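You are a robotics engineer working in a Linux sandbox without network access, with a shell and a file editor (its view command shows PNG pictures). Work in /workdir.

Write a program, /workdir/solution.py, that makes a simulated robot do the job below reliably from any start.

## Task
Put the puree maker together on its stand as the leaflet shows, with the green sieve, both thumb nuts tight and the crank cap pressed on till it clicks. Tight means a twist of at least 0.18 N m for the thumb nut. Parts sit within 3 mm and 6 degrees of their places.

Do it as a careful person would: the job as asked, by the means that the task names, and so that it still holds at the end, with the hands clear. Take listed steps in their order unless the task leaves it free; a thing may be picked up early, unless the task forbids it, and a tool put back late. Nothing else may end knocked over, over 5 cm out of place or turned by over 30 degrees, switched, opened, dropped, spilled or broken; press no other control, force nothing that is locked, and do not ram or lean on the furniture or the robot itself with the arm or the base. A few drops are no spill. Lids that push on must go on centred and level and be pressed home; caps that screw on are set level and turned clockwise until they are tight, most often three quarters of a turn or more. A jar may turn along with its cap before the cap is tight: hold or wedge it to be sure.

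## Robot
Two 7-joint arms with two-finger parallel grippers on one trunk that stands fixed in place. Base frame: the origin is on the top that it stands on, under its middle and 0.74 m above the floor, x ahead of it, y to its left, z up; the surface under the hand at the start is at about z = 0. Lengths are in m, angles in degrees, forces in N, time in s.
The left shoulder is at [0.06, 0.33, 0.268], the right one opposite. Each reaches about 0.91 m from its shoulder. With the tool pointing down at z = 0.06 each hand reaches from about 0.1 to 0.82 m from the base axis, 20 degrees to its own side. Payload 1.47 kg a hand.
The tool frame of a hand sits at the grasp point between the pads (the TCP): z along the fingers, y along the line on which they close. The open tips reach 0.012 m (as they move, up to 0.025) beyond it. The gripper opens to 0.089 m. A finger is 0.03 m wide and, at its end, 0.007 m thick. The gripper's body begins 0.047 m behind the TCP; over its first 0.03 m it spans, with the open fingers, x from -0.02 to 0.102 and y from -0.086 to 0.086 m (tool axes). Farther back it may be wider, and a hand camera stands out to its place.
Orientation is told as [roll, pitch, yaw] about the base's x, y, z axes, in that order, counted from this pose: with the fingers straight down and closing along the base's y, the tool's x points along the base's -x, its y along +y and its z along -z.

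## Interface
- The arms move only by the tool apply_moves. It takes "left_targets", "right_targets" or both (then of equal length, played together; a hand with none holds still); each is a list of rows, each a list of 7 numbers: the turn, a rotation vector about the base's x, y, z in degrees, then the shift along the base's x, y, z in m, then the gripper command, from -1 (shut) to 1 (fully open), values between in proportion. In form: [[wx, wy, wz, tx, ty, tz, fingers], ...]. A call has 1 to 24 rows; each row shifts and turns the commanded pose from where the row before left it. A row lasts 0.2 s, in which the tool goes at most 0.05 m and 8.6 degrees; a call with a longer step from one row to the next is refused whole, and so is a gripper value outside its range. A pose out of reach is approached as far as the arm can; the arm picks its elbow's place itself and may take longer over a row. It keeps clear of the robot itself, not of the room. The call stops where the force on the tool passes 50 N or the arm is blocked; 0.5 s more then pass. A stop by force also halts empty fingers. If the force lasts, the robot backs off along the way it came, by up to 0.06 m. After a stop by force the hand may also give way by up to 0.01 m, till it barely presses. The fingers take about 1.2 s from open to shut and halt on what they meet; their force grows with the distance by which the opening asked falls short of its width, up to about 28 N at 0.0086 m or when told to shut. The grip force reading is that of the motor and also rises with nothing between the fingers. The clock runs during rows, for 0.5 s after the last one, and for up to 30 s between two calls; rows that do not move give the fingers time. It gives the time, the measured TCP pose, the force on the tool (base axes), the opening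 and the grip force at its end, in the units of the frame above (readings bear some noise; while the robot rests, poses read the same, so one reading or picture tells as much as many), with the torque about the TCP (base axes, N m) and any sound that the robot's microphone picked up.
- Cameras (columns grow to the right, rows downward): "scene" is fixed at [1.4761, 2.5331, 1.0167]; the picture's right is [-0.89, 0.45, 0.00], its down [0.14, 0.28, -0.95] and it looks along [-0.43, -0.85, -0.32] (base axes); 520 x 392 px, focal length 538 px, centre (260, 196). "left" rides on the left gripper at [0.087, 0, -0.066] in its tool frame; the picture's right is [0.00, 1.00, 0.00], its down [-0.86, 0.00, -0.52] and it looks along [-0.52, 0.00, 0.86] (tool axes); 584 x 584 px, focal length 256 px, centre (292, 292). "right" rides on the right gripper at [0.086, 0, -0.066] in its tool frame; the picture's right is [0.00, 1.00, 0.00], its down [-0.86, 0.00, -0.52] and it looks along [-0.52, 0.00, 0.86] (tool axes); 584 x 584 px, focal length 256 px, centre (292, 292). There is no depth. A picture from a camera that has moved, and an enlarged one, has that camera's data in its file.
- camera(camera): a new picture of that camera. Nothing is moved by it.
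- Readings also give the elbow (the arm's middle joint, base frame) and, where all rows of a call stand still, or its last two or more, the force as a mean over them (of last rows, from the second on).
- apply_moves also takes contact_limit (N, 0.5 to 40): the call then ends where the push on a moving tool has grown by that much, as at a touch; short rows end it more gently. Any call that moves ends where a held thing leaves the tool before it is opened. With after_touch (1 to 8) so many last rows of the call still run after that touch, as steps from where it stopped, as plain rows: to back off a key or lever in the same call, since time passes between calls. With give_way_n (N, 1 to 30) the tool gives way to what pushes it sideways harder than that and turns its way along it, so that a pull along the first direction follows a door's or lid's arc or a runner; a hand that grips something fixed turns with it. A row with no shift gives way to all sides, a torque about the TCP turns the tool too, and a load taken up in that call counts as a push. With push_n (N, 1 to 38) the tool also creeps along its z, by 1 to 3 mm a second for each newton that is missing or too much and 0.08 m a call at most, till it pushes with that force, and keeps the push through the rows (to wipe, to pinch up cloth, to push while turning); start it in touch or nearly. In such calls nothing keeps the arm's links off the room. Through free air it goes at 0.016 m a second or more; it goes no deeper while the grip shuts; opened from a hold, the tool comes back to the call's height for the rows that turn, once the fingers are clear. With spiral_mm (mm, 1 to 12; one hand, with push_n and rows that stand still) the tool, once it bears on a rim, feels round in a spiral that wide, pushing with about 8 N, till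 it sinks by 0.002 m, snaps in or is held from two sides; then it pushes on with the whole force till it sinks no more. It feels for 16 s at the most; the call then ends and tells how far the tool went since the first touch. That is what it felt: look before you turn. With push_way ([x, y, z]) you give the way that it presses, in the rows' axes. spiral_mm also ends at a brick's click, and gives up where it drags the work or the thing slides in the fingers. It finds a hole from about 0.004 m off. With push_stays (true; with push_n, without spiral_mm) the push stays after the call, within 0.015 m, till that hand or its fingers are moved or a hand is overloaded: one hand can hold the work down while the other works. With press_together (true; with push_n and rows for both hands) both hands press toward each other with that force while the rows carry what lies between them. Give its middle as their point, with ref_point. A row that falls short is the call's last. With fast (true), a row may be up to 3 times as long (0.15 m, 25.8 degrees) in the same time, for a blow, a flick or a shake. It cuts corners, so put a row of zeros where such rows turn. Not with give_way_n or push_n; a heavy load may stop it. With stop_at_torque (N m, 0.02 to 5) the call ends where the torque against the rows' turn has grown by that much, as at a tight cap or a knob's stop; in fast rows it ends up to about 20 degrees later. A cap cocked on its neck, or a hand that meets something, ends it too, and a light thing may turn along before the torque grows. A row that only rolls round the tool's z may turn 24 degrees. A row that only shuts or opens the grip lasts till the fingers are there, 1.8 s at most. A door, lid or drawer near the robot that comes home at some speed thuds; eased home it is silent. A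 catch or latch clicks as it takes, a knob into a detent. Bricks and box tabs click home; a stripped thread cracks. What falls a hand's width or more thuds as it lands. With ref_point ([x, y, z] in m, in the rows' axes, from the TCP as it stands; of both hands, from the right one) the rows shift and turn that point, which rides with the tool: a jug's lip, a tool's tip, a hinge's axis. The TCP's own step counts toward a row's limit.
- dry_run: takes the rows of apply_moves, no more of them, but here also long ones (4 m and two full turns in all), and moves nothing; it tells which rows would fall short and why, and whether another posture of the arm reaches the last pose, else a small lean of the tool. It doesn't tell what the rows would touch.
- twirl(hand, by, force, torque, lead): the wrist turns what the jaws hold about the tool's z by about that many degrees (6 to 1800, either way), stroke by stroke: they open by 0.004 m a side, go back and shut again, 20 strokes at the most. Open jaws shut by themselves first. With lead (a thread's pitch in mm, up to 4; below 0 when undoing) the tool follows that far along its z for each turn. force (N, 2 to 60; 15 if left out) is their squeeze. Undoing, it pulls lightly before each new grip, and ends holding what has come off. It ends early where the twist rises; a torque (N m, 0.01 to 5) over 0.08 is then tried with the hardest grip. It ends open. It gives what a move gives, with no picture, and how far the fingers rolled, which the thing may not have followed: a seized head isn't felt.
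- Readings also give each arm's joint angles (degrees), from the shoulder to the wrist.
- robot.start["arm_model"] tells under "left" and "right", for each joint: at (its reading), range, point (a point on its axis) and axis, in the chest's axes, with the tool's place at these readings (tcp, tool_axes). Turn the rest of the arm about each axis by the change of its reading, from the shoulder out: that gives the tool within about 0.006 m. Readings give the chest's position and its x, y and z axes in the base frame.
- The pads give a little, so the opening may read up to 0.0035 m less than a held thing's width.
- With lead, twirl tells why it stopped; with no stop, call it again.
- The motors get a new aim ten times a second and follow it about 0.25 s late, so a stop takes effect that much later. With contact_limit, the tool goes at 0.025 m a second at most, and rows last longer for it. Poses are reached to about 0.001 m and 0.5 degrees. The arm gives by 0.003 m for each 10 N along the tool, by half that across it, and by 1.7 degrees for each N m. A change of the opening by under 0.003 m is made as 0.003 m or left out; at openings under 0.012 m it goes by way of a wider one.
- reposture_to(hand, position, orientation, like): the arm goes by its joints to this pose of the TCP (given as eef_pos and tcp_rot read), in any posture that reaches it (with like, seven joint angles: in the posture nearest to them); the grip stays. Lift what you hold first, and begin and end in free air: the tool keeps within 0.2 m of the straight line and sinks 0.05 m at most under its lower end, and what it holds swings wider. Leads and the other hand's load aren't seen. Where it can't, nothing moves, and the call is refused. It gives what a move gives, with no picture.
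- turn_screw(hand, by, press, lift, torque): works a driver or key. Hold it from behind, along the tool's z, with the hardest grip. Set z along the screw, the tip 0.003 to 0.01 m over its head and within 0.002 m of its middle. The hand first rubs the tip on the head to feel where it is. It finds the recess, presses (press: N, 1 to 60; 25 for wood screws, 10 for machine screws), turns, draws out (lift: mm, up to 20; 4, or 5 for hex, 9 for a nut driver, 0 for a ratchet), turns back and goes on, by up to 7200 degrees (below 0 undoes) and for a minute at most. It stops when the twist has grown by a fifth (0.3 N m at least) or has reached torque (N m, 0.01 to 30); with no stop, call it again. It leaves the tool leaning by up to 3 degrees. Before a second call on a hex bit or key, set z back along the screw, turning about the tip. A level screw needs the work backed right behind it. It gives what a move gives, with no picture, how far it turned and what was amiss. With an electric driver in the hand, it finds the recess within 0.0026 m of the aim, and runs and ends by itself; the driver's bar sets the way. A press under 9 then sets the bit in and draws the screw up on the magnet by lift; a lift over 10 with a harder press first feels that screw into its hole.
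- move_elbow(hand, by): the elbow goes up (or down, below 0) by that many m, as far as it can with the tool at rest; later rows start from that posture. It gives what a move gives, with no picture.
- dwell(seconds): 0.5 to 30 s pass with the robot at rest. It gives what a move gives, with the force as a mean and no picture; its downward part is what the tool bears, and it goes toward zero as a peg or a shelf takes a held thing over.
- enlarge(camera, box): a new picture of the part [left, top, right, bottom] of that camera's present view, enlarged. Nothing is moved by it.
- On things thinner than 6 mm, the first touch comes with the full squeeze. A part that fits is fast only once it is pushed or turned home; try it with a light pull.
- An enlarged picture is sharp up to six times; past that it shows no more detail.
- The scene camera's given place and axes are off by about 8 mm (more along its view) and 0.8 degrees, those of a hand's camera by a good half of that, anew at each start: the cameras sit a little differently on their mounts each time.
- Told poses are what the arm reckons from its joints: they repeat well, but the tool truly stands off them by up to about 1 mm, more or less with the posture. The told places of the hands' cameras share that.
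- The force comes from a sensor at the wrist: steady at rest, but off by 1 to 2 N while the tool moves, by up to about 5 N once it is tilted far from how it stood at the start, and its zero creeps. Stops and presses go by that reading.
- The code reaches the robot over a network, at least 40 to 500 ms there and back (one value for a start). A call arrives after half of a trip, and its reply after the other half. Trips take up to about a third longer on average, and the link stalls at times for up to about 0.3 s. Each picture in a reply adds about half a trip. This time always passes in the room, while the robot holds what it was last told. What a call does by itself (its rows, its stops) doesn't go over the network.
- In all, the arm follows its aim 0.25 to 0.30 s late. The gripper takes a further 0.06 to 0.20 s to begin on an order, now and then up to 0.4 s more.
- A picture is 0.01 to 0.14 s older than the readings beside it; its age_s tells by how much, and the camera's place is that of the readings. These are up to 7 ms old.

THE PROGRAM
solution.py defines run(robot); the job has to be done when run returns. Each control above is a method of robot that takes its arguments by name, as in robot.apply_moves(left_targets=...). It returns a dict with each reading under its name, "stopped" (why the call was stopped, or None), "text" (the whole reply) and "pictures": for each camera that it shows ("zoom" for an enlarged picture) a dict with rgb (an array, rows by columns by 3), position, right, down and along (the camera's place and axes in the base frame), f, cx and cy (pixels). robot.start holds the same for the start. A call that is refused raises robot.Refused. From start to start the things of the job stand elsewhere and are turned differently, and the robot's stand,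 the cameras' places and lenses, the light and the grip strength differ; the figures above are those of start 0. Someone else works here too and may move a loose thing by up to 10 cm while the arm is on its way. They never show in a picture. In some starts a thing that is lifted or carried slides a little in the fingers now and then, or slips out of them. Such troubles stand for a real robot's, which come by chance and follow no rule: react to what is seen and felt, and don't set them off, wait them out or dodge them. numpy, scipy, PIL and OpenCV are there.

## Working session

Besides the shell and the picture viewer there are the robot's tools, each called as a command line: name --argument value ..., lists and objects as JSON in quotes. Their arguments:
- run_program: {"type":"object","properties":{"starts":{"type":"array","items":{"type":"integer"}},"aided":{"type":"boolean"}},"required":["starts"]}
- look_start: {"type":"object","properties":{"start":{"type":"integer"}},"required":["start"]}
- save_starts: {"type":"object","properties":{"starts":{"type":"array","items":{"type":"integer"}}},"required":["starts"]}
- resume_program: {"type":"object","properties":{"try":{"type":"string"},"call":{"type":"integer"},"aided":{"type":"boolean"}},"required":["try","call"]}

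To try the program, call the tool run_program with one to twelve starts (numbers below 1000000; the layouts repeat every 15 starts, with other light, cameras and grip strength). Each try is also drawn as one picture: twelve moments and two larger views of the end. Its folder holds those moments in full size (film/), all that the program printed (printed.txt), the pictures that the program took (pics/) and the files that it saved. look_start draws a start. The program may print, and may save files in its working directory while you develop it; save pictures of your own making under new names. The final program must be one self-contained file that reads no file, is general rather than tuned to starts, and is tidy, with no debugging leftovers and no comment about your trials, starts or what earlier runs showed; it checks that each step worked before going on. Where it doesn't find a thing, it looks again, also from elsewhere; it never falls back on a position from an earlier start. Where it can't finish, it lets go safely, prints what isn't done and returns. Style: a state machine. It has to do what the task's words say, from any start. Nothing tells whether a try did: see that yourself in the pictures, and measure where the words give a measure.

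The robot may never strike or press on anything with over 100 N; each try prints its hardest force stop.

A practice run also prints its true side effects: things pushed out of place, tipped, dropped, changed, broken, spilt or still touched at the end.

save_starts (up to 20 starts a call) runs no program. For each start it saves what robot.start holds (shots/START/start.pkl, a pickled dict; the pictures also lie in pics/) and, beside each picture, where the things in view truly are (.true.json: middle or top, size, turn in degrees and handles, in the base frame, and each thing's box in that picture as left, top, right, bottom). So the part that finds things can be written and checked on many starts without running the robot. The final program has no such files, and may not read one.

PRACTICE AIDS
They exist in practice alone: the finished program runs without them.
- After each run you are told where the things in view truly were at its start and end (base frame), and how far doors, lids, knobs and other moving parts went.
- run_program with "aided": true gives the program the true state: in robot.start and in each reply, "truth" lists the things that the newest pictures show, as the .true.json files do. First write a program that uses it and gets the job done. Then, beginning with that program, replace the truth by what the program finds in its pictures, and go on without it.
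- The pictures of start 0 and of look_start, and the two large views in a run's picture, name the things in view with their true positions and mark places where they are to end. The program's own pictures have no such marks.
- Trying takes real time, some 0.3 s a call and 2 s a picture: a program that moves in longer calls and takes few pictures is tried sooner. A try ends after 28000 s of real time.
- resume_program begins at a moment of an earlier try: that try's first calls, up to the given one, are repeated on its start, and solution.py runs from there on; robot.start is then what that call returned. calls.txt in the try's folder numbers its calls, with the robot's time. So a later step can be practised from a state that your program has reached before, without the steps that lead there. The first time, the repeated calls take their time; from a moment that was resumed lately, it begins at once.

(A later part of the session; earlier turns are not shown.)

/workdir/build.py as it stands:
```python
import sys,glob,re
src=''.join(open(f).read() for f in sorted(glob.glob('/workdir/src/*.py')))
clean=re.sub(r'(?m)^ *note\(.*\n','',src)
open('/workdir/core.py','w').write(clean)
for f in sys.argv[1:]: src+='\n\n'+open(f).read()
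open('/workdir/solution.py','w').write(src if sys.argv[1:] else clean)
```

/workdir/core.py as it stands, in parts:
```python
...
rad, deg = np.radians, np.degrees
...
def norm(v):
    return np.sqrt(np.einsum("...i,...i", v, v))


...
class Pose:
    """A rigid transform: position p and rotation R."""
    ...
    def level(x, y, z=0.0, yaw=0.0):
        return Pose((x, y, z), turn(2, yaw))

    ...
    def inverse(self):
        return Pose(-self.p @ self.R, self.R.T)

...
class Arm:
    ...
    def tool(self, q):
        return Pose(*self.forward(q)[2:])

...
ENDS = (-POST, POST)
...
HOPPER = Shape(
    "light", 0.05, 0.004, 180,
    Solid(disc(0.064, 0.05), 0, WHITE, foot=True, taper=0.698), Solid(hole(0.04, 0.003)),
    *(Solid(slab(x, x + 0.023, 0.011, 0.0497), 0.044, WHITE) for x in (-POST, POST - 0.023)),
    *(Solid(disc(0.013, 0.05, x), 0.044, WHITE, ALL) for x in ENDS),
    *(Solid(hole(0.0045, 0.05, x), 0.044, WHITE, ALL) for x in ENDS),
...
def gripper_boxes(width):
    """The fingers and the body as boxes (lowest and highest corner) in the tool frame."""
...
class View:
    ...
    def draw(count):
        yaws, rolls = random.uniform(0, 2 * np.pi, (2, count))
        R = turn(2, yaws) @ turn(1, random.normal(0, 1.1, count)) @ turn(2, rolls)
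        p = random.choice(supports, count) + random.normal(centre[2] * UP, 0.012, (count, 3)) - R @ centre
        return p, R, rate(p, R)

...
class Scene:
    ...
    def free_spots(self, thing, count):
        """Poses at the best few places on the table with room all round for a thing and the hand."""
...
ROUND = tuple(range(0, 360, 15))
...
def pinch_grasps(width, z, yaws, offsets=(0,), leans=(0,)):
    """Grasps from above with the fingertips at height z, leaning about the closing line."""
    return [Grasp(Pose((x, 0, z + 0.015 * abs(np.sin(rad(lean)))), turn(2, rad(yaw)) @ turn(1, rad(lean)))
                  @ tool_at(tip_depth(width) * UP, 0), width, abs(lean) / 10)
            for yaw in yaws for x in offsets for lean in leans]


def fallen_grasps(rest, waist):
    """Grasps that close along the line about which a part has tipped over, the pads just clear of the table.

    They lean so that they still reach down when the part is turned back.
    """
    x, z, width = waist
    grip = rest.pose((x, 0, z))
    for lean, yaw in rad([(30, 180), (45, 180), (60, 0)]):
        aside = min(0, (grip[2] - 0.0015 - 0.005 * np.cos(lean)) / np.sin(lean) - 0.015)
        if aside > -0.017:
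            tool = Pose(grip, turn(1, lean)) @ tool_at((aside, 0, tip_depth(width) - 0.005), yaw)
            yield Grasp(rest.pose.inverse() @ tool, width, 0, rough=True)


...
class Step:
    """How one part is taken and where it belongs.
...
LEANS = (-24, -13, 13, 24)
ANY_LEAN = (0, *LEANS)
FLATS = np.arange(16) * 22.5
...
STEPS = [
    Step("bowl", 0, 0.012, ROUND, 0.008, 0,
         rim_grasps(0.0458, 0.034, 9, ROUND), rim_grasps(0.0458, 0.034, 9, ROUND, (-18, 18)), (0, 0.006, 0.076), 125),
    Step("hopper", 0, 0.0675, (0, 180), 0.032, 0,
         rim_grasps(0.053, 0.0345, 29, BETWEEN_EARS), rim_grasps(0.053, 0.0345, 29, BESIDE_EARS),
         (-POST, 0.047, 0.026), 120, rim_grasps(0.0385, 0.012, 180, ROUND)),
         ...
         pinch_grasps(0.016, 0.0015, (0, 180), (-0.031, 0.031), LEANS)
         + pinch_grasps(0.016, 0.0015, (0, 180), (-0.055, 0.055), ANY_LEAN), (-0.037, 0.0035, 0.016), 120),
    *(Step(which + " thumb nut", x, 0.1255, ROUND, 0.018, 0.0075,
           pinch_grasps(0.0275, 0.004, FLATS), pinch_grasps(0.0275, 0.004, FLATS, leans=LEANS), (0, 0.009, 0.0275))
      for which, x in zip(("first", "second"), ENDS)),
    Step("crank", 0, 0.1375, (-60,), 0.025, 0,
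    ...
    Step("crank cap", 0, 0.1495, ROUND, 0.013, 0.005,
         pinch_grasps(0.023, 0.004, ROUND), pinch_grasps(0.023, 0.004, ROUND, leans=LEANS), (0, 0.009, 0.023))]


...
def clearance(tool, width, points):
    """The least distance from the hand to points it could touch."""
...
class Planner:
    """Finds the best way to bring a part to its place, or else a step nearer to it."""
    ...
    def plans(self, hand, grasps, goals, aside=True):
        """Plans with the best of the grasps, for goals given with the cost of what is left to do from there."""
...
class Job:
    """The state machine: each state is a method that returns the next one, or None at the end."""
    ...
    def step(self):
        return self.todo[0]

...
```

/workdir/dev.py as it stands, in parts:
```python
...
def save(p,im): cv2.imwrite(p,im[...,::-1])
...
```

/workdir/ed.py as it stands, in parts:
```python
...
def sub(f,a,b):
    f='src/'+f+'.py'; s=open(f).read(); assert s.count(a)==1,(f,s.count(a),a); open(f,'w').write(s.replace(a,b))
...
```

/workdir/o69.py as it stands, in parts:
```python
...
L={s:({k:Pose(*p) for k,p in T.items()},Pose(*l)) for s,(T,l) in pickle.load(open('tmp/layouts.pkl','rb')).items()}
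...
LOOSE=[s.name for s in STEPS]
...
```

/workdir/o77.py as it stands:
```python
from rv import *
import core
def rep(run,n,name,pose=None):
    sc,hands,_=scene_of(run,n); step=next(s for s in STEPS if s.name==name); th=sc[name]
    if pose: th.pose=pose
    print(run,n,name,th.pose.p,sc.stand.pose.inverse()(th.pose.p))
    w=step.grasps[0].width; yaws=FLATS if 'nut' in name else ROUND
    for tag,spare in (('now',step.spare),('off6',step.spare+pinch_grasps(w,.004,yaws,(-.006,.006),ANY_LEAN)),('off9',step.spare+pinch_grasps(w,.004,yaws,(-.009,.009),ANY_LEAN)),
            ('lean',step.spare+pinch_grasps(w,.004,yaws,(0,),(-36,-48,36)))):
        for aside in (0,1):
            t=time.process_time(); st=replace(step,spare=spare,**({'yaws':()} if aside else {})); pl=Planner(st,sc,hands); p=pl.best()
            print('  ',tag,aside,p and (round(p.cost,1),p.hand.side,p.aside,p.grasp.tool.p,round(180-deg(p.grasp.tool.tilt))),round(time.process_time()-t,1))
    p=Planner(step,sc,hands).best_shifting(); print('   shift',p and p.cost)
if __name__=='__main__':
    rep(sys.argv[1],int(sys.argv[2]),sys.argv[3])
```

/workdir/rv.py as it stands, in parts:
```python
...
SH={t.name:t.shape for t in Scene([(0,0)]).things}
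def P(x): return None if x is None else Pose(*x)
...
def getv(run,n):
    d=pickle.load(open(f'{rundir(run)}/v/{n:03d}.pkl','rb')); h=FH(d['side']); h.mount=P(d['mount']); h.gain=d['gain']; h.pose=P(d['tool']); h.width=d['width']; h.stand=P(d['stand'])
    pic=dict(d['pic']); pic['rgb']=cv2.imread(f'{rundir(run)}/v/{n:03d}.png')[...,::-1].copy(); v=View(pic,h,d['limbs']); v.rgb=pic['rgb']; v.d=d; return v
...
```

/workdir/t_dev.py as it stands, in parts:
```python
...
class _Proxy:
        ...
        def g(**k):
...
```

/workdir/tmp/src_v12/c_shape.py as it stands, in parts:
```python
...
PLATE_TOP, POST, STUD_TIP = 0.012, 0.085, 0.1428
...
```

```bash
cd /workdir && export OMP_NUM_THREADS=1; cat > o79.py <<'EOF'
from o69 import *
for s in range(15):
    T,l=L[s]; o=[]
    for k in LOOSE:
        c=T['stand'].inverse()(T[k](SH[k].cloud)); g=norm(np.maximum(0,abs(c[:,:2])-(.09,.04))).min()-.025
        if g<.04: o.append(f'{k.split()[-1]} {g*1000:.0f}')
    print(s,o)
EOF
python3 o79.py; grep -n -i -B1 -A12 "^NUT\|^CAP" src/c_shape.py | head -70; cat o14.py | head -30
```

```text
0 ['bowl 26', 'hopper -6', 'paddle 11', 'nut 12', 'nut 4']
1 ['bowl 33', 'hopper -25', 'sieve 23', 'paddle 11', 'cap 27']
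2 ['hopper 37', 'paddle 20', 'crank 2']
3 ['bar 37', 'nut 7']
4 ['bowl 15', 'paddle 33']
5 ['paddle 16', 'nut 14', 'nut 6', 'cap 10']
6 ['bowl 26', 'nut 28']
7 ['hopper -13', 'nut 18', 'nut 37', 'cap 1']
8 ['hopper -21', 'paddle 2']
9 ['bowl 27', 'hopper 31', 'nut 28', 'nut 33', 'crank 35']
10 ['paddle -4', 'nut 15']
11 ['bowl 28']
12 ['bowl 3', 'hopper -25', 'paddle 34', 'nut 21', 'nut 1']
13 ['bowl 24', 'bar 14']
14 ['nut 27', 'nut 32', 'crank 17', 'cap 24']
219-    *(Solid(hole(0.0045, 0.0073, x), 0, STEEL, ALL) for x in ENDS), falls=[(175, 0)])
220:NUT = Shape(
221-    "dark", 0.012, 0.002, 45,
222-    Solid(arc(0.0137 + 0.0006 * np.cos(8 * LOBES), 0.0162, LOBES), 0.006, BLACK, foot=True), Solid(disc(0.008, 0.006)),
223-    spins=(0, -15, 15), falls=[(90, 0), (180, 0)])
224-CRANK = Shape(
225-    "red", 0.012, 0.0025, 360,
226-    Solid(disc(0.012, 0.012), 0, RED, foot=True), Solid(hole(0.0051, 0.012, sides=6), 0, PALE, ALL),
227-    Solid(slab(0, 0.06, 0.008, 0.0068), 0.0008, RED, foot=True),
228-    Solid(disc(0.0098, 0.0375, 0.052), 0.007, RED), Solid(disc(0.005, 0.04, 0.052), 0.0375, taper=1.9),
229-    falls=[(90, 90), (90, -90), (154, 180)])
230:CAP = Shape(
231-    "light", 0.015, 0.002, 0,
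232-    Solid(disc(0.0115, 0.0157), 0, STEEL, foot=True), Solid(disc(0.008, 0.019), 0.0157, taper=1.4),
233-    Solid(hole(0.005, 0.0)), falls=[(90, 0), (180, 0)])
234-CROCK = Shape("blue", 0.075, 0.005, 0, Solid(disc(0.073, 0.085), 0, STEEL))
from rv import *
import re
# moves of things by truth
for r in sorted(glob.glob(f'runs/{sys.argv[1]}_*')):
    out=[];last={}
    for f in sorted(glob.glob(r+'/v/*.pkl')):
        d=pickle.load(open(f,'rb')); n=int(f[-7:-4])
        for t in d['truth'] or []:
            k=t['name']; c=np.array(t['centre'])
            if k=='thumb nut': continue
            if k in last and norm(c-last[k][0])>.006 and (k in('leaflet','coarse sieve') or 'puree' not in k and k not in('fine sieve','bridge bar','crank cap') or c[2]-t['size'][2]/2<.003 and last[k][0][2]-t['size'][2]/2<.003): out.append(f"{k.split()[-1]} v{last[k][1]}-{n} {((c-last[k][0])*1e3).round()[:2]} {t['yaw']-last[k][2]:.0f}")
            last[k]=(c,n,t['yaw'])
    print(r[5:],'; '.join(out))
print(list(last))
```

```bash
cd /workdir && export OMP_NUM_THREADS=1; sed -i "s|for tag,spare in .*|for tag,spare in (('off9',step.spare+pinch_grasps(w,.004,yaws,(-.009,.009),ANY_LEAN)),('high',step.spare+pinch_grasps(w,.0125,yaws)),('high13',step.spare+pinch_grasps(w,.0125,yaws,(0,),(-13,0,13)))):|; /best_shifting/d" o78.py; time python3 o78.py
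```

```text
039_225 first thumb nut [-133.  -35.] gap 4 [None, (8.5), (6.7)]
039_225 second thumb nut [-18.  80.] gap 1 [(8.3), (4.6), (4.6)]
039_225 crank cap [-62. -80.] gap 4 [None, (5.7), (5.7)]
039_226 first thumb nut [-51. -90.] gap 11 [(9.7), (8.8), (6.0)]
039_226 second thumb nut [131. -54.] gap 4 [(6.6), (4.7), (4.7)]
039_226 crank cap [-4. 81.] gap 5 [(8.2), (6.0), (6.0)]
039_227 first thumb nut [ 38. -86.] gap 6 [(10.7), (5.2), (5.2)]
039_227 second thumb nut [-96.  80.] gap 2 [(11.5), (8.9), (6.2)]
039_228 first thumb nut [ 71. -79.] gap -0 [(11.9), (5.1), (5.1)]
039_228 second thumb nut [-131.   33.] gap 2 [None, None, (9.8)]
039_228 crank cap [-42.  82.] gap 6 [(5.5), (4.8), (4.8)]
039_229 first thumb nut [-35. -80.] gap 1 [None, (4.7), (4.7)]
039_229 crank cap [ 26. -86.] gap 9 [(8.2), (4.7), (4.7)]
039_230 first thumb nut [ 64. -83.] gap 4 [(14.8), (6.0), (6.0)]
039_230 second thumb nut [-124.  -63.] gap 2 [(13.5), (6.0), (6.0)]
039_230 crank cap [  7. -84.] gap 7 [(12.7), (5.3), (5.3)]
039_231 first thumb nut [61. 76.] gap -3 [None, (4.7), (4.7)]
039_231 second thumb nut [-88.  83.] gap 4 [None, (10.1), (8.8)]
039_231 crank cap [-53. -80.] gap 3 [(12.0), (5.0), (5.0)]
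039_232 first thumb nut [-43. -87.] gap 8 [(9.4), (10.7), (6.3)]
039_232 second thumb nut [ 60. -83.] gap 4 [(17.4), (8.4), (7.4)]
039_232 crank cap [-101.  -76.] gap 2 [(18.3), None, (12.3)]
039_233 first thumb nut [-42. -84.] gap 5 [(10.3), (7.8), (6.2)]
039_233 second thumb nut [ 62. -82.] gap 2 [(14.7), (8.8), (7.0)]
039_234 first thumb nut [-128.  -61.] gap 4 [(13.2), (6.1), (6.1)]
039_234 crank cap [-76.  80.] gap 4 [None, (6.6), (6.6)]
039_237 first thumb nut [-20.  81.] gap 2 [(11.3), (5.4), (5.4)]
039_237 second thumb nut [ 51. -88.] gap 9 [(7.6), (4.7), (4.7)]
039_237 crank cap [-128.  -61.] gap 7 [(11.7), (9.3), (7.0)]
039_238 first thumb nut [-30.  84.] gap 5 [(7.2), (4.7), (4.7)]
039_238 second thumb nut [-126.  -66.] gap 5 [None, (34.3), (34.2)]
039_238 crank cap [ 65. -86.] gap 9 [(7.1), (4.8), (4.8)]
real	1m27.963s
user	2m46.851s
sys	0m0.194s
```

```bash
cd /workdir && cat > tmp/e2.py <<'EOF'
from ed import *
sub('g_plan','''def fallen_grasps(rest, waist):''','''def shallow_grasps(width, yaws):
    """Grasps on the very top of a low part, with the fingertips just above the stand's plate."""
    return [replace(grasp, cost=3) for grasp in pinch_grasps(width, PLATE_TOP + 0.0005, yaws)]


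def fallen_grasps(rest, waist):''')
sub('g_plan','''         + pinch_grasps(0.016, 0.0015, (0, 180), (-0.055, 0.055), ANY_LEAN), (-0.037, 0.0035, 0.016), 120),
    *(Step(which + " thumb nut", x, 0.1255, ROUND, 0.018, 0.0075,
           pinch_grasps(0.0275, 0.004, FLATS), pinch_grasps(0.0275, 0.004, FLATS, leans=LEANS), (0, 0.009, 0.0275))
''','''         + pinch_grasps(0.016, 0.0015, (0, 180), (-0.055, 0.055), ANY_LEAN) + shallow_grasps(0.025, ROUND),
         (-0.037, 0.0035, 0.016), 120),
    *(Step(which + " thumb nut", x, 0.1255, ROUND, 0.018, 0.0075,
           pinch_grasps(0.0275, 0.004, FLATS),
           pinch_grasps(0.0275, 0.004, FLATS, leans=LEANS) + shallow_grasps(0.0275, FLATS), (0, 0.009, 0.0275))
''')
sub('g_plan','''         pinch_grasps(0.023, 0.004, ROUND), pinch_grasps(0.023, 0.004, ROUND, leans=LEANS), (0, 0.009, 0.023))]''','''         pinch_grasps(0.023, 0.004, ROUND),
         pinch_grasps(0.023, 0.004, ROUND, leans=LEANS) + shallow_grasps(0.023, ROUND), (0, 0.009, 0.023))]''')
EOF
PYTHONPATH=. python3 tmp/e2.py && python3 build.py t_dev.py; sed -n 185,222p src/c_shape.py; export OMP_NUM_THREADS=1; time python3 o69.py 0 15
```

```text
STAND = Shape(
    "mint", 0.012, 0.005, 180,
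    Solid(slab(-0.1148, 0.1148, 0.0648, 0.011, 0.025), 0, GREEN),
    Solid(disc(0.0422, 0.0176), 0.012, PALE), Solid(hole(0.038, 0.0176), 0.012, PALE),
    *(Solid(disc(0.0042, 0.0134, x, y), 0.012, (1, -1, 0), foot=True) for x in ENDS for y in (-0.042, 0.042)),
    *(Solid(disc(0.0074, 0.1117, x), 0.012, WHITE, NEAR) for x in ENDS),
    *(Solid(disc(0.004, STUD_TIP, x), 0.1117) for x in ENDS))
BOWL = Shape(
    "yellow", 0.045, 0.004, 0,
    Solid(disc(0.0497, 0.052), 0, YELLOW, foot=True, taper=0.724), Solid(hole(0.034, 0.003)),
    falls=[(180, 0)], lines=[Solid(hole(0.047, 0.052), 0, BRIGHT)])
HOPPER = Shape(
    "light", 0.05, 0.004, 180,
    Solid(disc(0.064, 0.05), 0, WHITE, foot=True, taper=0.698), Solid(hole(0.04, 0.003)),
    *(Solid(slab(x, x + 0.023, 0.011, 0.0497), 0.044, WHITE) for x in (-POST, POST - 0.023)),
    *(Solid(disc(0.013, 0.05, x), 0.044, WHITE, ALL) for x in ENDS),
    *(Solid(hole(0.0045, 0.05, x), 0.044, WHITE, ALL) for x in ENDS),
    spins=(0, -3, 3), falls=[(180, 0)],
    lines=[Solid(hole(0.0612, 0.05), 0, WHITE), Solid(hole(0.035, 0.0), 0, WHITE, NEAR)])
SIEVE, COARSE_SIEVE = (
    Shape(colour, 0.003, 0.004, 0, Solid(disc(0.0408, 0.0027), 0.0003, tone, foot=True),
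          Solid(disc(0.0065, 0.018)), falls=[(157, 0)])
    for colour, tone in (("green", GREEN), ("red", RED)))
PADDLE = Shape(
    "dark", 0.012, 0.0025, 120,
    *(Solid(BLADE @ turn(2, rad(k)).T, -0.001, BLACK, foot=True, thick=0.0025) for k in (0, 120, 240)),
    Solid(disc(0.012, 0.021)), Solid(disc(0.0055, 0.076), 0.021), Solid(disc(0.0027, 0.088), 0.076, STEEL, ALL),
    falls=[(111, 20)], lines=[Solid(disc(0.0054, 0.064, sides=12), 0.024, STEEL, FLANKS)])
BAR = Shape(
    "light", 0.007, 0.0025, 180,
    Solid(slab(-POST, POST, 0.0076, 0.0067), 0, STEEL, ALL),
    Solid(disc(0.0123, 0.0158), 0, STEEL, ALL), Solid(hole(0.0063, 0.0158), 0, STEEL, ALL),
    *(Solid(disc(0.0114, 0.0073, x), 0, STEEL, ALL) for x in ENDS),
    *(Solid(hole(0.0045, 0.0073, x), 0, STEEL, ALL) for x in ENDS), falls=[(175, 0)])
NUT = Shape(
    "dark", 0.012, 0.002, 45,
    Solid(arc(0.0137 + 0.0006 * np.cos(8 * LOBES), 0.0162, LOBES), 0.006, BLACK, foot=True), Solid(disc(0.008, 0.006)),
0 [0.31, 0.19] 7.5 ['paddle aside 6', 'nut aside 7', 'crank aside 7'] 30
1 [0.3, -0.19] 6.6 ['sieve aside 7', 'cap aside 6'] 26
2 [0.31, 0.19] 6.5 ['bar aside 5', 'crank aside 6'] 14
3 [0.23, 0.2] 8.1 ['nut aside 8'] 14
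4 [0.3, -0.19] 7.3 ['nut aside 7'] 12
5 [0.31, 0.19] 7.7 ['nut aside 8', 'nut aside 8', 'cap aside 8'] 15
6 [0.3, -0.19] 6.4 ['nut aside 6'] 18
7 [0.3, -0.19] 8.0 ['nut aside 6', 'cap aside 8'] 23
8 [0.18, 0.1] 8.2 ['bar aside 8'] 17
9 [0.31, 0.19] 7.5 ['crank aside 6', 'nut aside 7', 'cap aside 7'] 18
10 [0.31, 0.19] 8.2 ['nut aside 8'] 7
11 [0.31, 0.2] 7.6 ['nut aside 8'] 12
12 [0.3, -0.19] 8.4 ['nut aside 8', 'nut aside 6'] 12
13 [0.23, 0.11] 6.9 [] 5
14 [0.31, 0.2] 6.6 ['nut aside 5', 'nut aside 7', 'crank aside 5'] 16
real	2m6.838s
user	3m48.654s
sys	0m8.697s
```

```bash
cd /workdir && cat > t_shallow.py <<'EOF'
# set bar, nuts and cap aside by shallow grasps only, twice each, then stop
_cal=Job.calibrate
def calibrate(j):
    nxt=_cal(j)
    if nxt==j.choose:
        j.todo=[replace(s,yaws=(),spare=[g for g in s.spare if g.cost==3]) for s in STEPS[4:] if s.name!='crank']*2
    return nxt
def settings_aside(pl,grasps):
    for h in pl.hands: yield from pl.plans(h,pl.step.spare,[(s,0) for s in pl.scene.free_spots(pl.thing,3)])
Job.calibrate=calibrate; Planner.settings_aside=settings_aside
EOF
python3 build.py t_dev.py t_shallow.py
```

```text
(no output)
```

run_program --starts '[240,247,252,245]' --aided true

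```text
start 240: the program ran to its end; ended at 409 s after 271 calls; force stops 0; side effects: none; picture: runs/040_start240/film.png
truly, at the start (base frame, m): puree bowl middle [0.314, 0.38, 0.026], turned -173.0 degrees; puree hopper middle [0.495, 0.289, 0.025], turned -141.0 degrees; fine sieve middle [0.417, 0.519, 0.009], turned -38.0 degrees; puree paddle middle [0.209, 0.256, 0.044], turned 144.0 degrees; bridge bar middle [0.276, -0.131, 0.008], turned -47.0 degrees; thumb nut middle [0.299, 0.061, 0.009], turned -39.0 degrees; thumb nut middle [0.175, 0.153, 0.009], turned -40.0 degrees; crank cap middle [0.135, 0.118, 0.01], turned 51.0 degrees; leaflet middle [0.555, -0.036, 0.133], turned -141.0 degrees
truly, at the end (base frame, m): puree bowl middle [0.314, 0.38, 0.026], turned -173.0 degrees; puree hopper middle [0.495, 0.289, 0.025], turned -141.0 degrees; fine sieve middle [0.417, 0.519, 0.009], turned -38.0 degrees; puree paddle middle [0.209, 0.256, 0.044], turned 144.0 degrees; bridge bar middle [0.22, -0.08, 0.008], turned -46.0 degrees; puree crank middle [0.057, 0.093, 0.02], turned 144.0 degrees; thumb nut middle [0.34, 0.021, 0.009], turned -46.0 degrees; thumb nut middle [0.159, 0.059, 0.009], turned -46.0 degrees; crank cap middle [0.48, 0.14, 0.01], turned 6.0 degrees
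The puree maker is assembled.

start 247: the program ran to its end; ended at 424 s after 284 calls; force stops 0; side effects: none; picture: runs/040_start247/film.png
truly, at the start (base frame, m): puree bowl middle [0.018, -0.194, 0.026], turned -23.0 degrees; puree hopper middle [0.24, -0.024, 0.025], turned 57.0 degrees; fine sieve middle [0.105, 0.05, 0.009], turned 44.0 degrees; puree paddle middle [0.225, -0.414, 0.044], turned -24.0 degrees; bridge bar middle [0.59, -0.508, 0.008], turned -60.0 degrees; puree crank middle [0.302, -0.472, 0.02], turned -129.0 degrees; thumb nut middle [0.243, -0.267, 0.009], turned 132.0 degrees; thumb nut middle [0.373, -0.348, 0.009], turned -179.0 degrees; crank cap middle [0.426, -0.229, 0.01], turned 89.0 degrees; leaflet middle [0.609, -0.03, 0.133], turned -42.0 degrees
truly, at the end (base frame, m): puree bowl middle [0.018, -0.194, 0.026], turned -23.0 degrees; puree hopper middle [0.24, -0.024, 0.025], turned 57.0 degrees; fine sieve middle [0.105, 0.05, 0.009], turned 44.0 degrees; puree paddle middle [0.225, -0.414, 0.044], turned -24.0 degrees; bridge bar middle [0.56, -0.282, 0.008], turned -45.0 degrees; puree crank middle [0.302, -0.472, 0.02], turned -129.0 degrees; thumb nut middle [0.46, -0.301, 0.009], turned 136.0 degrees; thumb nut middle [0.381, -0.399, 0.009], turned -180.0 degrees; crank cap middle [0.461, -0.378, 0.01], turned 136.0 degrees
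The puree maker is assembled.

start 252: the program ran to its end; ended at 374 s after 248 calls; force stops 0; side effects: none; picture: runs/040_start252/film.png
truly, at the start (base frame, m): puree bowl middle [0.171, -0.224, 0.026], turned -139.0 degrees; puree hopper middle [0.277, -0.023, 0.025], turned 75.0 degrees; fine sieve middle [0.091, -0.11, 0.009], turned -56.0 degrees; puree paddle middle [0.488, -0.23, 0.044], turned 4.0 degrees; bridge bar middle [0.382, -0.445, 0.008], turned 128.0 degrees; puree crank middle [0.597, -0.309, 0.02], turned 166.0 degrees; thumb nut middle [0.415, -0.159, 0.009], turned -42.0 degrees; thumb nut middle [0.311, -0.312, 0.009], turned 122.0 degrees; crank cap middle [0.697, -0.269, 0.01], turned 32.0 degrees; leaflet middle [0.569, 0.013, 0.133], turned -44.0 degrees
truly, at the end (base frame, m): puree bowl middle [0.171, -0.224, 0.026], turned -139.0 degrees; puree hopper middle [0.277, -0.023, 0.025], turned 75.0 degrees; fine sieve middle [0.091, -0.11, 0.009], turned -56.0 degrees; puree paddle middle [0.488, -0.23, 0.044], turned 4.0 degrees; bridge bar middle [0.32, -0.418, 0.008], turned 135.0 degrees; puree crank middle [0.597, -0.309, 0.02], turned 166.0 degrees; thumb nut middle [0.138, 0.06, 0.009], turned 0.0 degrees; thumb nut middle [0.442, -0.359, 0.009], turned 136.0 degrees; crank cap middle [0.458, -0.121, 0.01], turned 77.0 degrees
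The puree maker is assembled.

start 245: the program ran to its end; ended at 365 s after 258 calls; force stops 0; side effects: none; picture: runs/040_start245/film.png
truly, at the start (base frame, m): puree bowl middle [0.439, 0.361, 0.026], turned -140.0 degrees; puree hopper middle [0.543, 0.266, 0.025], turned -133.0 degrees; fine sieve middle [0.511, 0.506, 0.009], turned -92.0 degrees; puree paddle middle [0.244, 0.034, 0.044], turned -21.0 degrees; bridge bar middle [0.171, -0.088, 0.008], turned 142.0 degrees; puree crank middle [0.097, 0.141, 0.02], turned 90.0 degrees; thumb nut middle [0.314, 0.321, 0.009], turned 1.0 degrees; thumb nut middle [0.428, 0.185, 0.009], turned 124.0 degrees; crank cap middle [0.331, 0.095, 0.01], turned -166.0 degrees; leaflet middle [0.556, 0.007, 0.133], turned -135.0 degrees
truly, at the end (base frame, m): puree bowl middle [0.439, 0.361, 0.026], turned -140.0 degrees; puree hopper middle [0.536, 0.259, 0.025], turned -145.0 degrees; puree paddle middle [0.244, 0.034, 0.044], turned -21.0 degrees; bridge bar middle [0.201, -0.141, 0.008], turned 135.0 degrees; puree crank middle [0.097, 0.141, 0.02], turned 90.0 degrees; thumb nut middle [0.32, 0.401, 0.009], turned -1.0 degrees; thumb nut middle [0.4, 0.46, 0.009], turned 180.0 degrees; crank cap middle [0.141, 0.039, 0.01], turned 149.0 degrees
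The puree maker is assembled.
```

```bash
cd /workdir && for s in 240 247 252 245; do echo == $s; grep -E "BAR|NUT|CAP|held|LOST|blocked|missed|touch|\* apply" runs/040_start$s/log.txt | cut -c1-130 | awk '{ $1="";$2=""; print}' | grep -v "held 0.02.. [01].[0-9]* \[-\?0\.[0-9]* -\?0\.[0-9]* -\?0\.[0-9]*\]" | head -40; done; python3 o14.py 040
```

```text
== 240
  v15 BRIDGE BAR right cost 3.1 aside 30 [45 -9 -2 165 -1 24 90] [62 -8 4 164 1 24 110] ()
  v18 BRIDGE BAR right cost 3.1 aside 30 [44 -9 -2 164 -1 24 90] [62 -8 4 164 1 24 110] (MOVED bridge bar)
  v19 BRIDGE BAR right cost 3.0 aside 30 [63 -11 -2 167 -1 24 110] [62 -8 4 164 1 24 110] ()
  v23 touch [-0.17 0.27 -0.10] [-0.10 -0.30 1.00]
  v25 FIRST THUMB NUT left cost 3.2 aside 30 [-62 3 14 152 -1 26 -10] [-50 9 0 143 0 28 -5] ()
  v29 touch [-0.47 0.41 -0.37] [0.00 0.30 0.80]
  v31 SECOND THUMB NUT right cost 3.5 aside 30 [77 22 -1 123 1 35 60] [69 7 3 146 -1 27 50] ()
  v32 blocked [-1.8 -0.37 -28.6] [0.22 -0.36 5.1] [0.20 0.00 0.10]
  v33 SECOND THUMB NUT right cost 5.1 aside 30 [71 22 5 122 -3 35 -85] [69 7 3 146 -1 27 -85] ()
  v37 touch [0.02 -0.40 -0.66] [0.10 -0.10 0.40]
  v39 CRANK CAP right cost 4.0 aside 30 [56 18 24 132 -13 33 -90] [46 44 3 86 -3 50 -85] ()
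  v43 touch [0.50 1.2 0.33] [-0.20 -0.40 0.70]
  v45 BRIDGE BAR right cost 3.1 aside 30 [63 -8 4 164 1 24 110] [49 -8 10 164 3 24 100] ()
  v49 touch [0.65 0.15 0.09] [-0.50 -0.20 0.50]
  v51 FIRST THUMB NUT right cost 3.0 aside 30 [51 14 2 136 -1 30 120] [48 15 3 133 -2 31 120] ()
  v55 touch [-0.45 -0.39 -0.29] [-0.40 0.00 1.2]
  v57 SECOND THUMB NUT right cost 3.1 aside 30 [74 7 -3 146 1 27 -95] [78 9 -3 143 1 28 -105] ()
  v61 touch [-0.69 -0.66 -0.60] [0.20 -0.60 1.00]
  v63 CRANK CAP right cost 3.0 aside 30 [46 44 3 85 -3 51 35] [46 44 3 86 -3 50 35] ()
  v67 touch [0.95 0.03 0.28] [-0.10 -0.60 1.00]
== 247
  v15 BRIDGE BAR right cost 3.2 aside 30 [-16 31 -3 107 2 41 40] [0 20 -3 126 2 34 40] ()
  v19 touch [0.02 -0.11 0.36] [-0.30 0.30 0.30]
  v21 FIRST THUMB NUT left cost 3.5 aside 30 [-72 43 -1 88 1 49 50] [-49 47 -1 80 1 53 40] ()
  v22 FIRST THUMB NUT left cost 3.2 aside 30 [-73 42 0 88 0 49 -135] [-52 47 4 80 -3 53 -115] ()
  v26 touch [0.50 -0.73 -1.1] [-1.6 0.60 4.4]
  v28 SECOND THUMB NUT right cost 3.1 aside 30 [8 -5 -12 161 -3 24 20] [4 -4 -13 159 -2 25 15] ()
  v32 touch [-0.18 -0.30 -0.82] [-0.10 -0.20 0.70]
  v33 CRANK CAP left cost 1.2 FALLEN 0.00 0.00 lean 0.00 0.02 [0.46 -0.24 0.00] [-58 55 2 67 -2 58 140] [-52 61 -3 56 3 63
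  v38 CRANK CAP right cost 3.3 aside 30 [4 10 9 142 -3 29 90] [-16 9 9 143 -3 28 70] ()
  v42 touch [-0.28 -0.18 0.24] [0.20 0.20 0.70]
  v44 BRIDGE BAR right cost 3.3 aside 30 [0 20 -3 127 2 34 -110] [7 23 -1 121 1 36 -100] ()
  v48 touch [0.11 -0.37 0.33] [0.50 -0.40 -0.20]
  v50 FIRST THUMB NUT right cost 3.2 aside 30 [23 16 -1 133 1 32 -70] [1 9 3 143 -1 28 -85] ()
  v54 touch [-0.01 0.06 -0.25] [0.10 0.20 0.40]
  v56 SECOND THUMB NUT right cost 3.2 aside 30 [4 -4 -14 159 -2 25 110] [-14 -3 2 158 0 25 100] ()
  v60 touch [-0.20 -0.43 -0.46] [0.30 -0.10 0.30]
  v62 CRANK CAP right cost 3.2 aside 30 [-16 9 8 143 -3 28 100] [-16 9 9 143 -3 28 100] ()
  v66 touch [0.80 -0.11 0.23] [-0.10 0.00 0.40]
== 252
  v15 BRIDGE BAR right cost 4.1 aside 30 [-90 -1 70 155 3 25 -120] [-47 -1 28 156 1 25 -125] ()
  v19 touch [-0.45 -0.45 -0.03] [-0.40 -0.50 -0.70]
  v21 FIRST THUMB NUT right cost 3.2 aside 30 [37 7 -11 145 3 28 30] [79 9 -3 143 1 28 30] ()
  v25 touch [0.50 -0.12 -0.08] [-0.50 -0.30 1.00]
  v27 SECOND THUMB NUT right cost 3.9 aside 30 [8 -18 -5 173 -3 25 -75] [-1 6 -3 148 1 27 -95] ()
  v31 touch [0.39 -0.86 -0.22] [-0.50 -0.50 1.1]
  v33 CRANK CAP right cost 3.5 aside 30 [6 46 -1 82 1 52 80] [22 16 6 133 -3 32 60] (MOVED hopper)
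  v34 CRANK CAP right cost 3.5 aside 30 [6 46 -1 82 1 52 80] [22 16 6 133 -3 32 60] ()
  v38 touch [0.05 0.04 0.49] [-0.70 -0.20 1.1]
  v40 BRIDGE BAR right cost 3.1 aside 30 [-18 -1 -2 156 0 25 50] [-21 -12 2 168 1 24 55] ()
  v44 touch [-0.12 -0.13 0.25] [-0.60 -0.10 -0.10]
  v46 FIRST THUMB NUT left cost 3.1 aside 30 [-70 -10 0 166 0 24 -25] [-77 -11 4 167 2 24 -30] ()
  v49 held 0.0288 1.00 [-0.07 -1.0 0.49] [0.09 0.66 -0.05] 4
  v50 touch [-0.38 0.07 -0.56] [0.20 0.50 0.90]
  v52 SECOND THUMB NUT right cost 3.0 aside 30 [-5 5 0 148 0 27 90] [-1 6 -3 148 1 27 85] ()
  v56 touch [0.83 0.07 -0.10] [-0.20 -0.20 0.50]
  v58 CRANK CAP left cost 3.0 aside 30 [-46 38 -3 96 3 46 85] [-46 39 -3 95 3 47 85] (MOVED hopper)
  v59 CRANK CAP left cost 3.0 aside 30 [-46 39 -3 95 3 47 -20] [-46 39 -3 95 3 47 -20] ()
  v62 held 0.0229 0.91 [0.01 -1.00 -0.18] [0.16 0.15 0.00] 2
  v63 touch [-0.46 0.11 0.17] [0.10 0.10 0.60]
== 245
  v15 BRIDGE BAR left cost 3.2 aside 30 [-71 13 -5 136 2 30 -115] [-70 21 -3 124 2 35 -105] ()
  v19 touch [0.18 -0.28 0.82] [0.00 0.00 1.4]
  v21 FIRST THUMB NUT left cost 3.6 aside 30 [-27 8 5 145 -2 28 125] [32 3 -10 151 1 26 110] ()
  v23 missed 0.00
  v24 FIRST THUMB NUT left cost 3.4 aside 30 [-25 8 3 145 -1 28 125] [32 3 -10 151 1 26 110] (MOVED hopper)
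  v25 FIRST THUMB NUT left cost 3.2 aside 30 [-14 8 -7 144 2 28 110] [32 3 -10 151 1 26 110] ()
  v29 touch [0.30 -0.28 -0.04] [0.30 -0.10 0.60]
  v31 SECOND THUMB NUT left cost 3.8 aside 30 [0 -17 -3 172 -2 25 -115] [15 -12 4 168 2 24 -95] ()
  v35 touch [0.13 -0.33 -0.23] [0.20 0.00 0.90]
  v37 CRANK CAP right cost 3.1 aside 30 [62 23 -5 121 3 36 25] [53 19 -2 127 1 34 20] ()
  v40 held 0.0229 0.58 [-0.29 1.8 0.15] [-0.21 0.20 0.00] 8
  v41 touch [0.40 -1.1 0.24] [-0.30 -0.40 0.60]
  v43 BRIDGE BAR left cost 3.0 aside 30 [-72 21 -1 124 1 35 -30] [-70 21 -3 124 2 35 -30] ()
  v47 touch [-0.51 -1.0 0.92] [0.00 -0.10 0.10]
  v49 FIRST THUMB NUT left cost 3.2 aside 30 [2 3 18 151 -2 26 110] [32 3 -10 151 1 26 110] ()
  v53 touch [-0.08 0.09 0.10] [0.40 -0.50 0.90]
  v55 SECOND THUMB NUT left cost 3.2 aside 30 [21 -12 -2 168 -1 24 70] [15 -14 0 169 0 24 60] ()
  v59 touch [-0.22 0.83 -0.02] [0.00 -0.20 0.00]
  v61 CRANK CAP left cost 3.3 aside 30 [-42 11 -2 140 1 29 -45] [-76 -7 2 163 1 24 -30] ()
  v65 touch [-0.22 -0.32 0.65] [0.10 0.00 0.60]
040_start240 bar v16-17 [-83.  53.] 0
040_start245 
040_start247 cap v33-34 [ 36. -11.] 47
040_start252 
['puree bowl', 'puree hopper', 'fine sieve', 'puree paddle', 'bridge bar', 'puree crank', 'crank cap', 'leaflet', 'coarse sieve', 'stoneware crock']
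```

```bash
cd /workdir && grep -E " v2[1-5] " runs/040_start245/log.txt | cut -c1-220;  grep -E " v3[1-3] " runs/040_start240/log.txt | cut -c1-220; export OMP_NUM_THREADS=1; python3 - <<'EOF'
from rv import *
for n in range(15,30):
    d=getv('040_245',n).d
    print(n,[(t['name'][-6:],np.round(t['centre'],3).tolist(),t['yaw']) for t in d['truth'] if 'hopper' in t['name'] or 'nut' in t['name']], np.round(d['things']['hopper'][0][0],3))
EOF
python3 rv.py 040_245 21 22 23 24
```

```text
120s c71 v21 FIRST THUMB NUT left cost 3.6 aside 30 [-27 8 5 145 -2 28 125] [32 3 -10 151 1 26 110] ()
124s c75 v22   hover [-0.44 0.31] -2.8 0.88
129s c78 v23   down [-0.91 0.97] 0.46 0.82
131s c79 v23   missed 0.00
139s c86 v24 FIRST THUMB NUT left cost 3.4 aside 30 [-25 8 3 145 -1 28 125] [32 3 -10 151 1 26 110] (MOVED hopper)
142s c89 v25 FIRST THUMB NUT left cost 3.2 aside 30 [-14 8 -7 144 2 28 110] [32 3 -10 151 1 26 110] ()
213s c122 v31 SECOND THUMB NUT right cost 3.5 aside 30 [77 22 -1 123 1 35 60] [69 7 3 146 -1 27 50] ()
217s c126 v32   hover [0.47 -0.34] -25.4 0.63
221s c127 v32   blocked [-1.8 -0.37 -28.6] [0.22 -0.36 5.1] [0.20 0.00 0.10]
231s c134 v33 SECOND THUMB NUT right cost 5.1 aside 30 [71 22 5 122 -3 35 -85] [69 7 3 146 -1 27 -85] ()
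15 [('hopper', [0.543, 0.266, 0.025], -133.0), ('mb nut', [0.314, 0.321, 0.009], 1.0), ('mb nut', [0.428, 0.185, 0.009], 124.0)] [ 0.54   0.264 -0.   ]
16 [('hopper', [0.543, 0.266, 0.025], -133.0), ('mb nut', [0.314, 0.321, 0.009], 1.0), ('mb nut', [0.428, 0.185, 0.009], 124.0)] [ 0.54   0.264 -0.   ]
17 [('hopper', [0.543, 0.266, 0.025], -133.0), ('mb nut', [0.314, 0.321, 0.009], 1.0), ('mb nut', [0.428, 0.185, 0.009], 124.0)] [ 0.54   0.264 -0.   ]
18 [('hopper', [0.543, 0.266, 0.025], -133.0), ('mb nut', [0.314, 0.321, 0.009], 1.0), ('mb nut', [0.428, 0.185, 0.009], 124.0)] [ 0.54   0.264 -0.   ]
19 [('hopper', [0.543, 0.266, 0.025], -133.0), ('mb nut', [0.314, 0.321, 0.009], 1.0), ('mb nut', [0.428, 0.185, 0.009], 124.0)] [ 0.54   0.264 -0.   ]
20 [('hopper', [0.543, 0.266, 0.025], -133.0), ('mb nut', [0.314, 0.321, 0.009], 1.0), ('mb nut', [0.428, 0.185, 0.009], 124.0)] [ 0.54   0.264 -0.   ]
21 [('hopper', [0.543, 0.266, 0.025], -133.0), ('mb nut', [0.314, 0.321, 0.009], 1.0), ('mb nut', [0.428, 0.185, 0.009], 124.0)] [ 0.54   0.264 -0.   ]
22 [('hopper', [0.543, 0.266, 0.025], -133.0), ('mb nut', [0.314, 0.321, 0.009], 1.0), ('mb nut', [0.428, 0.185, 0.009], 124.0)] [0.542 0.264 0.   ]
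23 [('hopper', [0.514, 0.22, 0.046], -148.0), ('mb nut', [0.314, 0.321, 0.009], 1.0), ('mb nut', [0.427, 0.186, 0.009], 124.0)] [0.542 0.264 0.   ]
24 [('hopper', [0.536, 0.259, 0.025], -145.0), ('mb nut', [0.314, 0.321, 0.009], 1.0), ('mb nut', [0.43, 0.181, 0.009], 130.0)] [0.542 0.264 0.   ]
25 [('hopper', [0.536, 0.259, 0.025], -145.0), ('mb nut', [0.314, 0.321, 0.009], 1.0), ('mb nut', [0.43, 0.181, 0.009], 130.0)] [0.535 0.258 0.   ]
26 [('hopper', [0.536, 0.259, 0.025], -145.0), ('mb nut', [0.314, 0.321, 0.009], 1.0), ('mb nut', [0.43, 0.181, 0.009], 130.0)] [ 0.536  0.257 -0.   ]
27 [('hopper', [0.536, 0.259, 0.025], -145.0), ('mb nut', [0.314, 0.321, 0.009], 1.0), ('mb nut', [0.43, 0.181, 0.009], 130.0)] [ 0.536  0.257 -0.   ]
28 [('hopper', [0.536, 0.259, 0.025], -145.0), ('mb nut', [0.314, 0.321, 0.009], 1.0), ('mb nut', [0.431, 0.181, 0.04], 130.0)] [ 0.536  0.257 -0.   ]
29 [('hopper', [0.536, 0.259, 0.025], -145.0), ('mb nut', [0.314, 0.321, 0.009], 1.0), ('mb nut', [0.399, 0.461, 0.058], 180.0)] [ 0.536  0.257 -0.   ]
```

View /workdir/tmp/a.png

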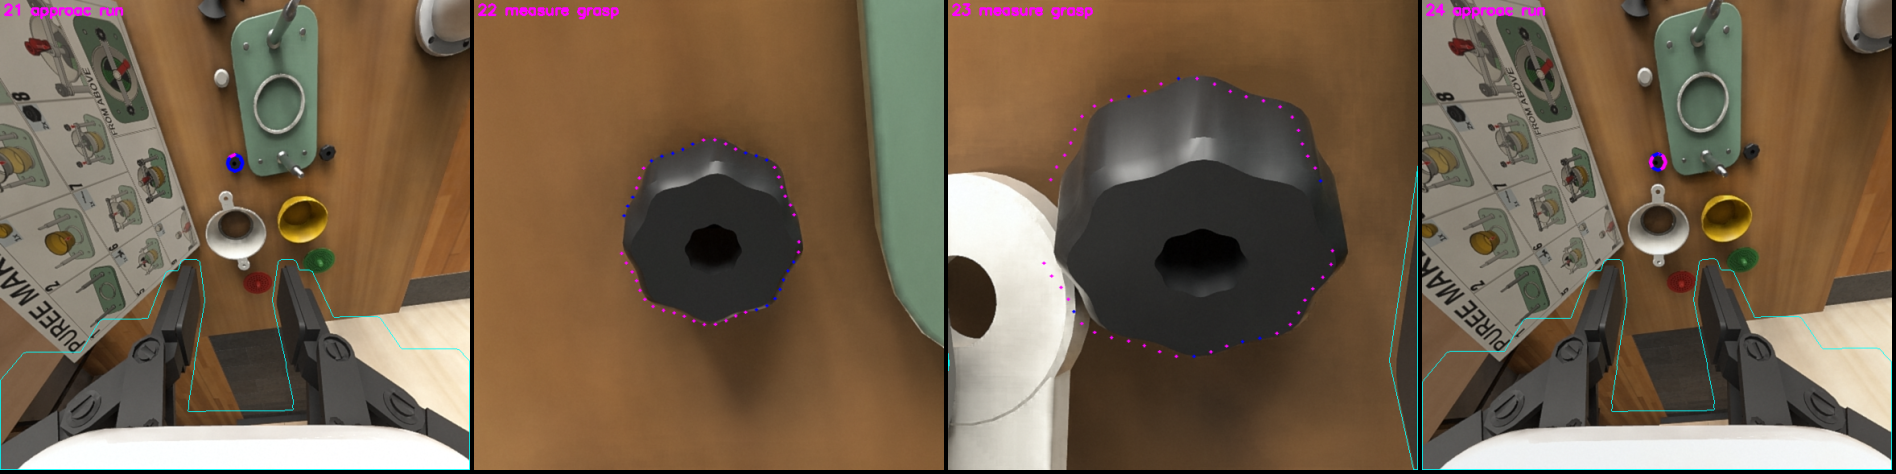

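```bash
cd /workdir && export OMP_NUM_THREADS=1; python3 - <<'EOF'
from rv import *
for n in (15,21,22,23):
    v=getv('040_245',n); d=v.d; h=P(d['things']['hopper'][0]); print(n,h.p,deg(h.yaw),v.tool.p,deg(v.tool.yaw),v.width)
v=getv('040_245',23); d=v.d; h=P(d['things']['hopper'][0]); T=Pose.level(.543,.266,0,rad(-133))
for name,p in (('believed',h),('true',T)):
    print(name,clearance(v.tool,v.width,p(HOPPER.skin)))
    for e in ENDS: print('   ear in tool',v.tool.inverse()(p((e,0,.05))))
print(gripper_boxes(v.width), len(HOPPER.skin))
v=getv('040_245',21); im=draw(v,HOPPER,h); v2=getv('040_245',23)
save('tmp/a.png',cv2.resize(im[130:400,160:430],(810,810),interpolation=cv2.INTER_CUBIC))
EOF
```

```text
15 [ 0.5403  0.2637 -0.    ] 47.40753644217172 [ 0.17   -0.0909  0.36  ] -151.25802532331602 0.0429
21 [ 0.5403  0.2637 -0.    ] 47.40753644217172 [0.4268 0.1851 0.3596] 66.19673203738117 0.0463
22 [0.5421 0.2644 0.    ] 47.47663533739765 [0.4281 0.1833 0.1272] 105.32747382909415 0.0463
23 [0.5421 0.2644 0.    ] 47.47663533739765 [0.4285 0.183  0.0392] -124.58388869331307 0.0468
believed 0.027994020258259728
   ear in tool [-0.057  -0.0162 -0.0105]
   ear in tool [-0.2225  0.0228 -0.0106]
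true 0.02966952716549438
   ear in tool [-0.2243  0.0229 -0.0106]
   ear in tool [-0.0585 -0.0147 -0.0105]
[[[-0.015   0.0234 -0.05  ]
  [ 0.015   0.0304  0.0235]]

 [[-0.015   0.0234 -0.05  ]
  [ 0.015   0.0364  0.0145]]

 [[-0.017   0.0234 -0.05  ]
  [ 0.017   0.0534 -0.0145]]

 [[-0.02    0.0234 -0.06  ]
  [ 0.02    0.0694 -0.0285]]

 [[-0.015  -0.0304 -0.05  ]
  [ 0.015  -0.0234  0.0235]]

 [[-0.015  -0.0364 -0.05  ]
  [ 0.015  -0.0234  0.0145]]

 [[-0.017  -0.0534 -0.05  ]
  [ 0.017  -0.0234 -0.0145]]

 [[-0.02   -0.0694 -0.06  ]
  [ 0.02   -0.0234 -0.0285]]

 [[-0.03   -0.052  -0.085 ]
  [ 0.03    0.052  -0.047 ]]] 824
```

View /workdir/tmp/a.png

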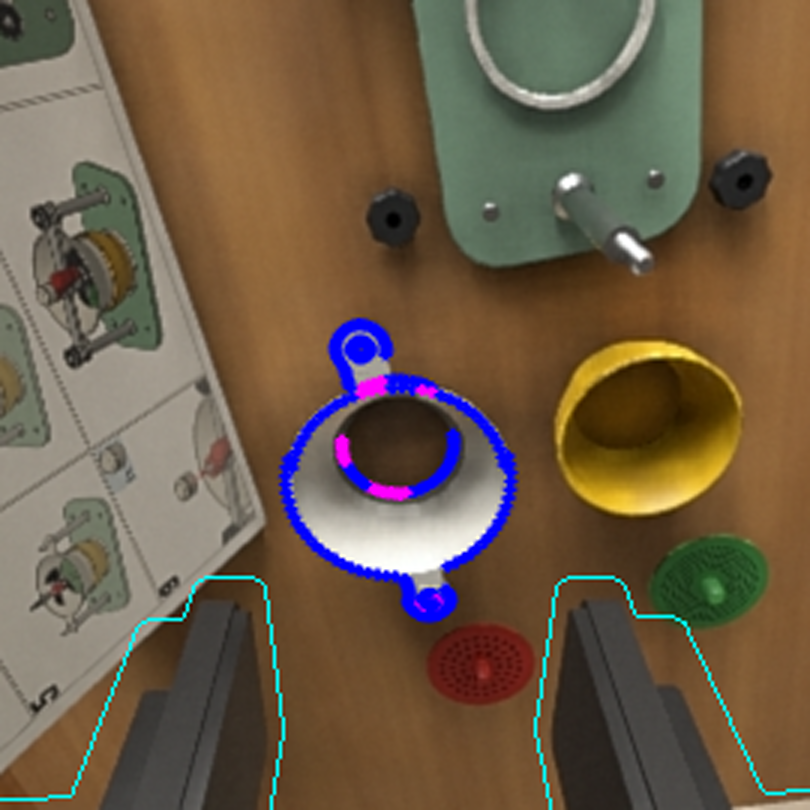

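```bash
cd /workdir && python3 build.py t_dev.py t_tight.py && mkdir -p tmp/off13 && cp core.py rv.py off.py dev.py o69.py tmp/off13/ && ln -sfn /workdir/shots tmp/off13/shots && mkdir -p tmp/off13/tmp && cp tmp/layouts.pkl tmp/off13/tmp/ && (cd tmp/off13 && OMP_NUM_THREADS=1 nohup nice -n 19 python3 o69.py 100 340 > ../drawn13.txt 2>&1 &) ; sleep 20; cat tmp/drawn13.txt
```

```text
100 [0.31, 0.2] 1.7 [] 6
101 [0.3, -0.19] 6.3 ['nut aside 6'] 10
```

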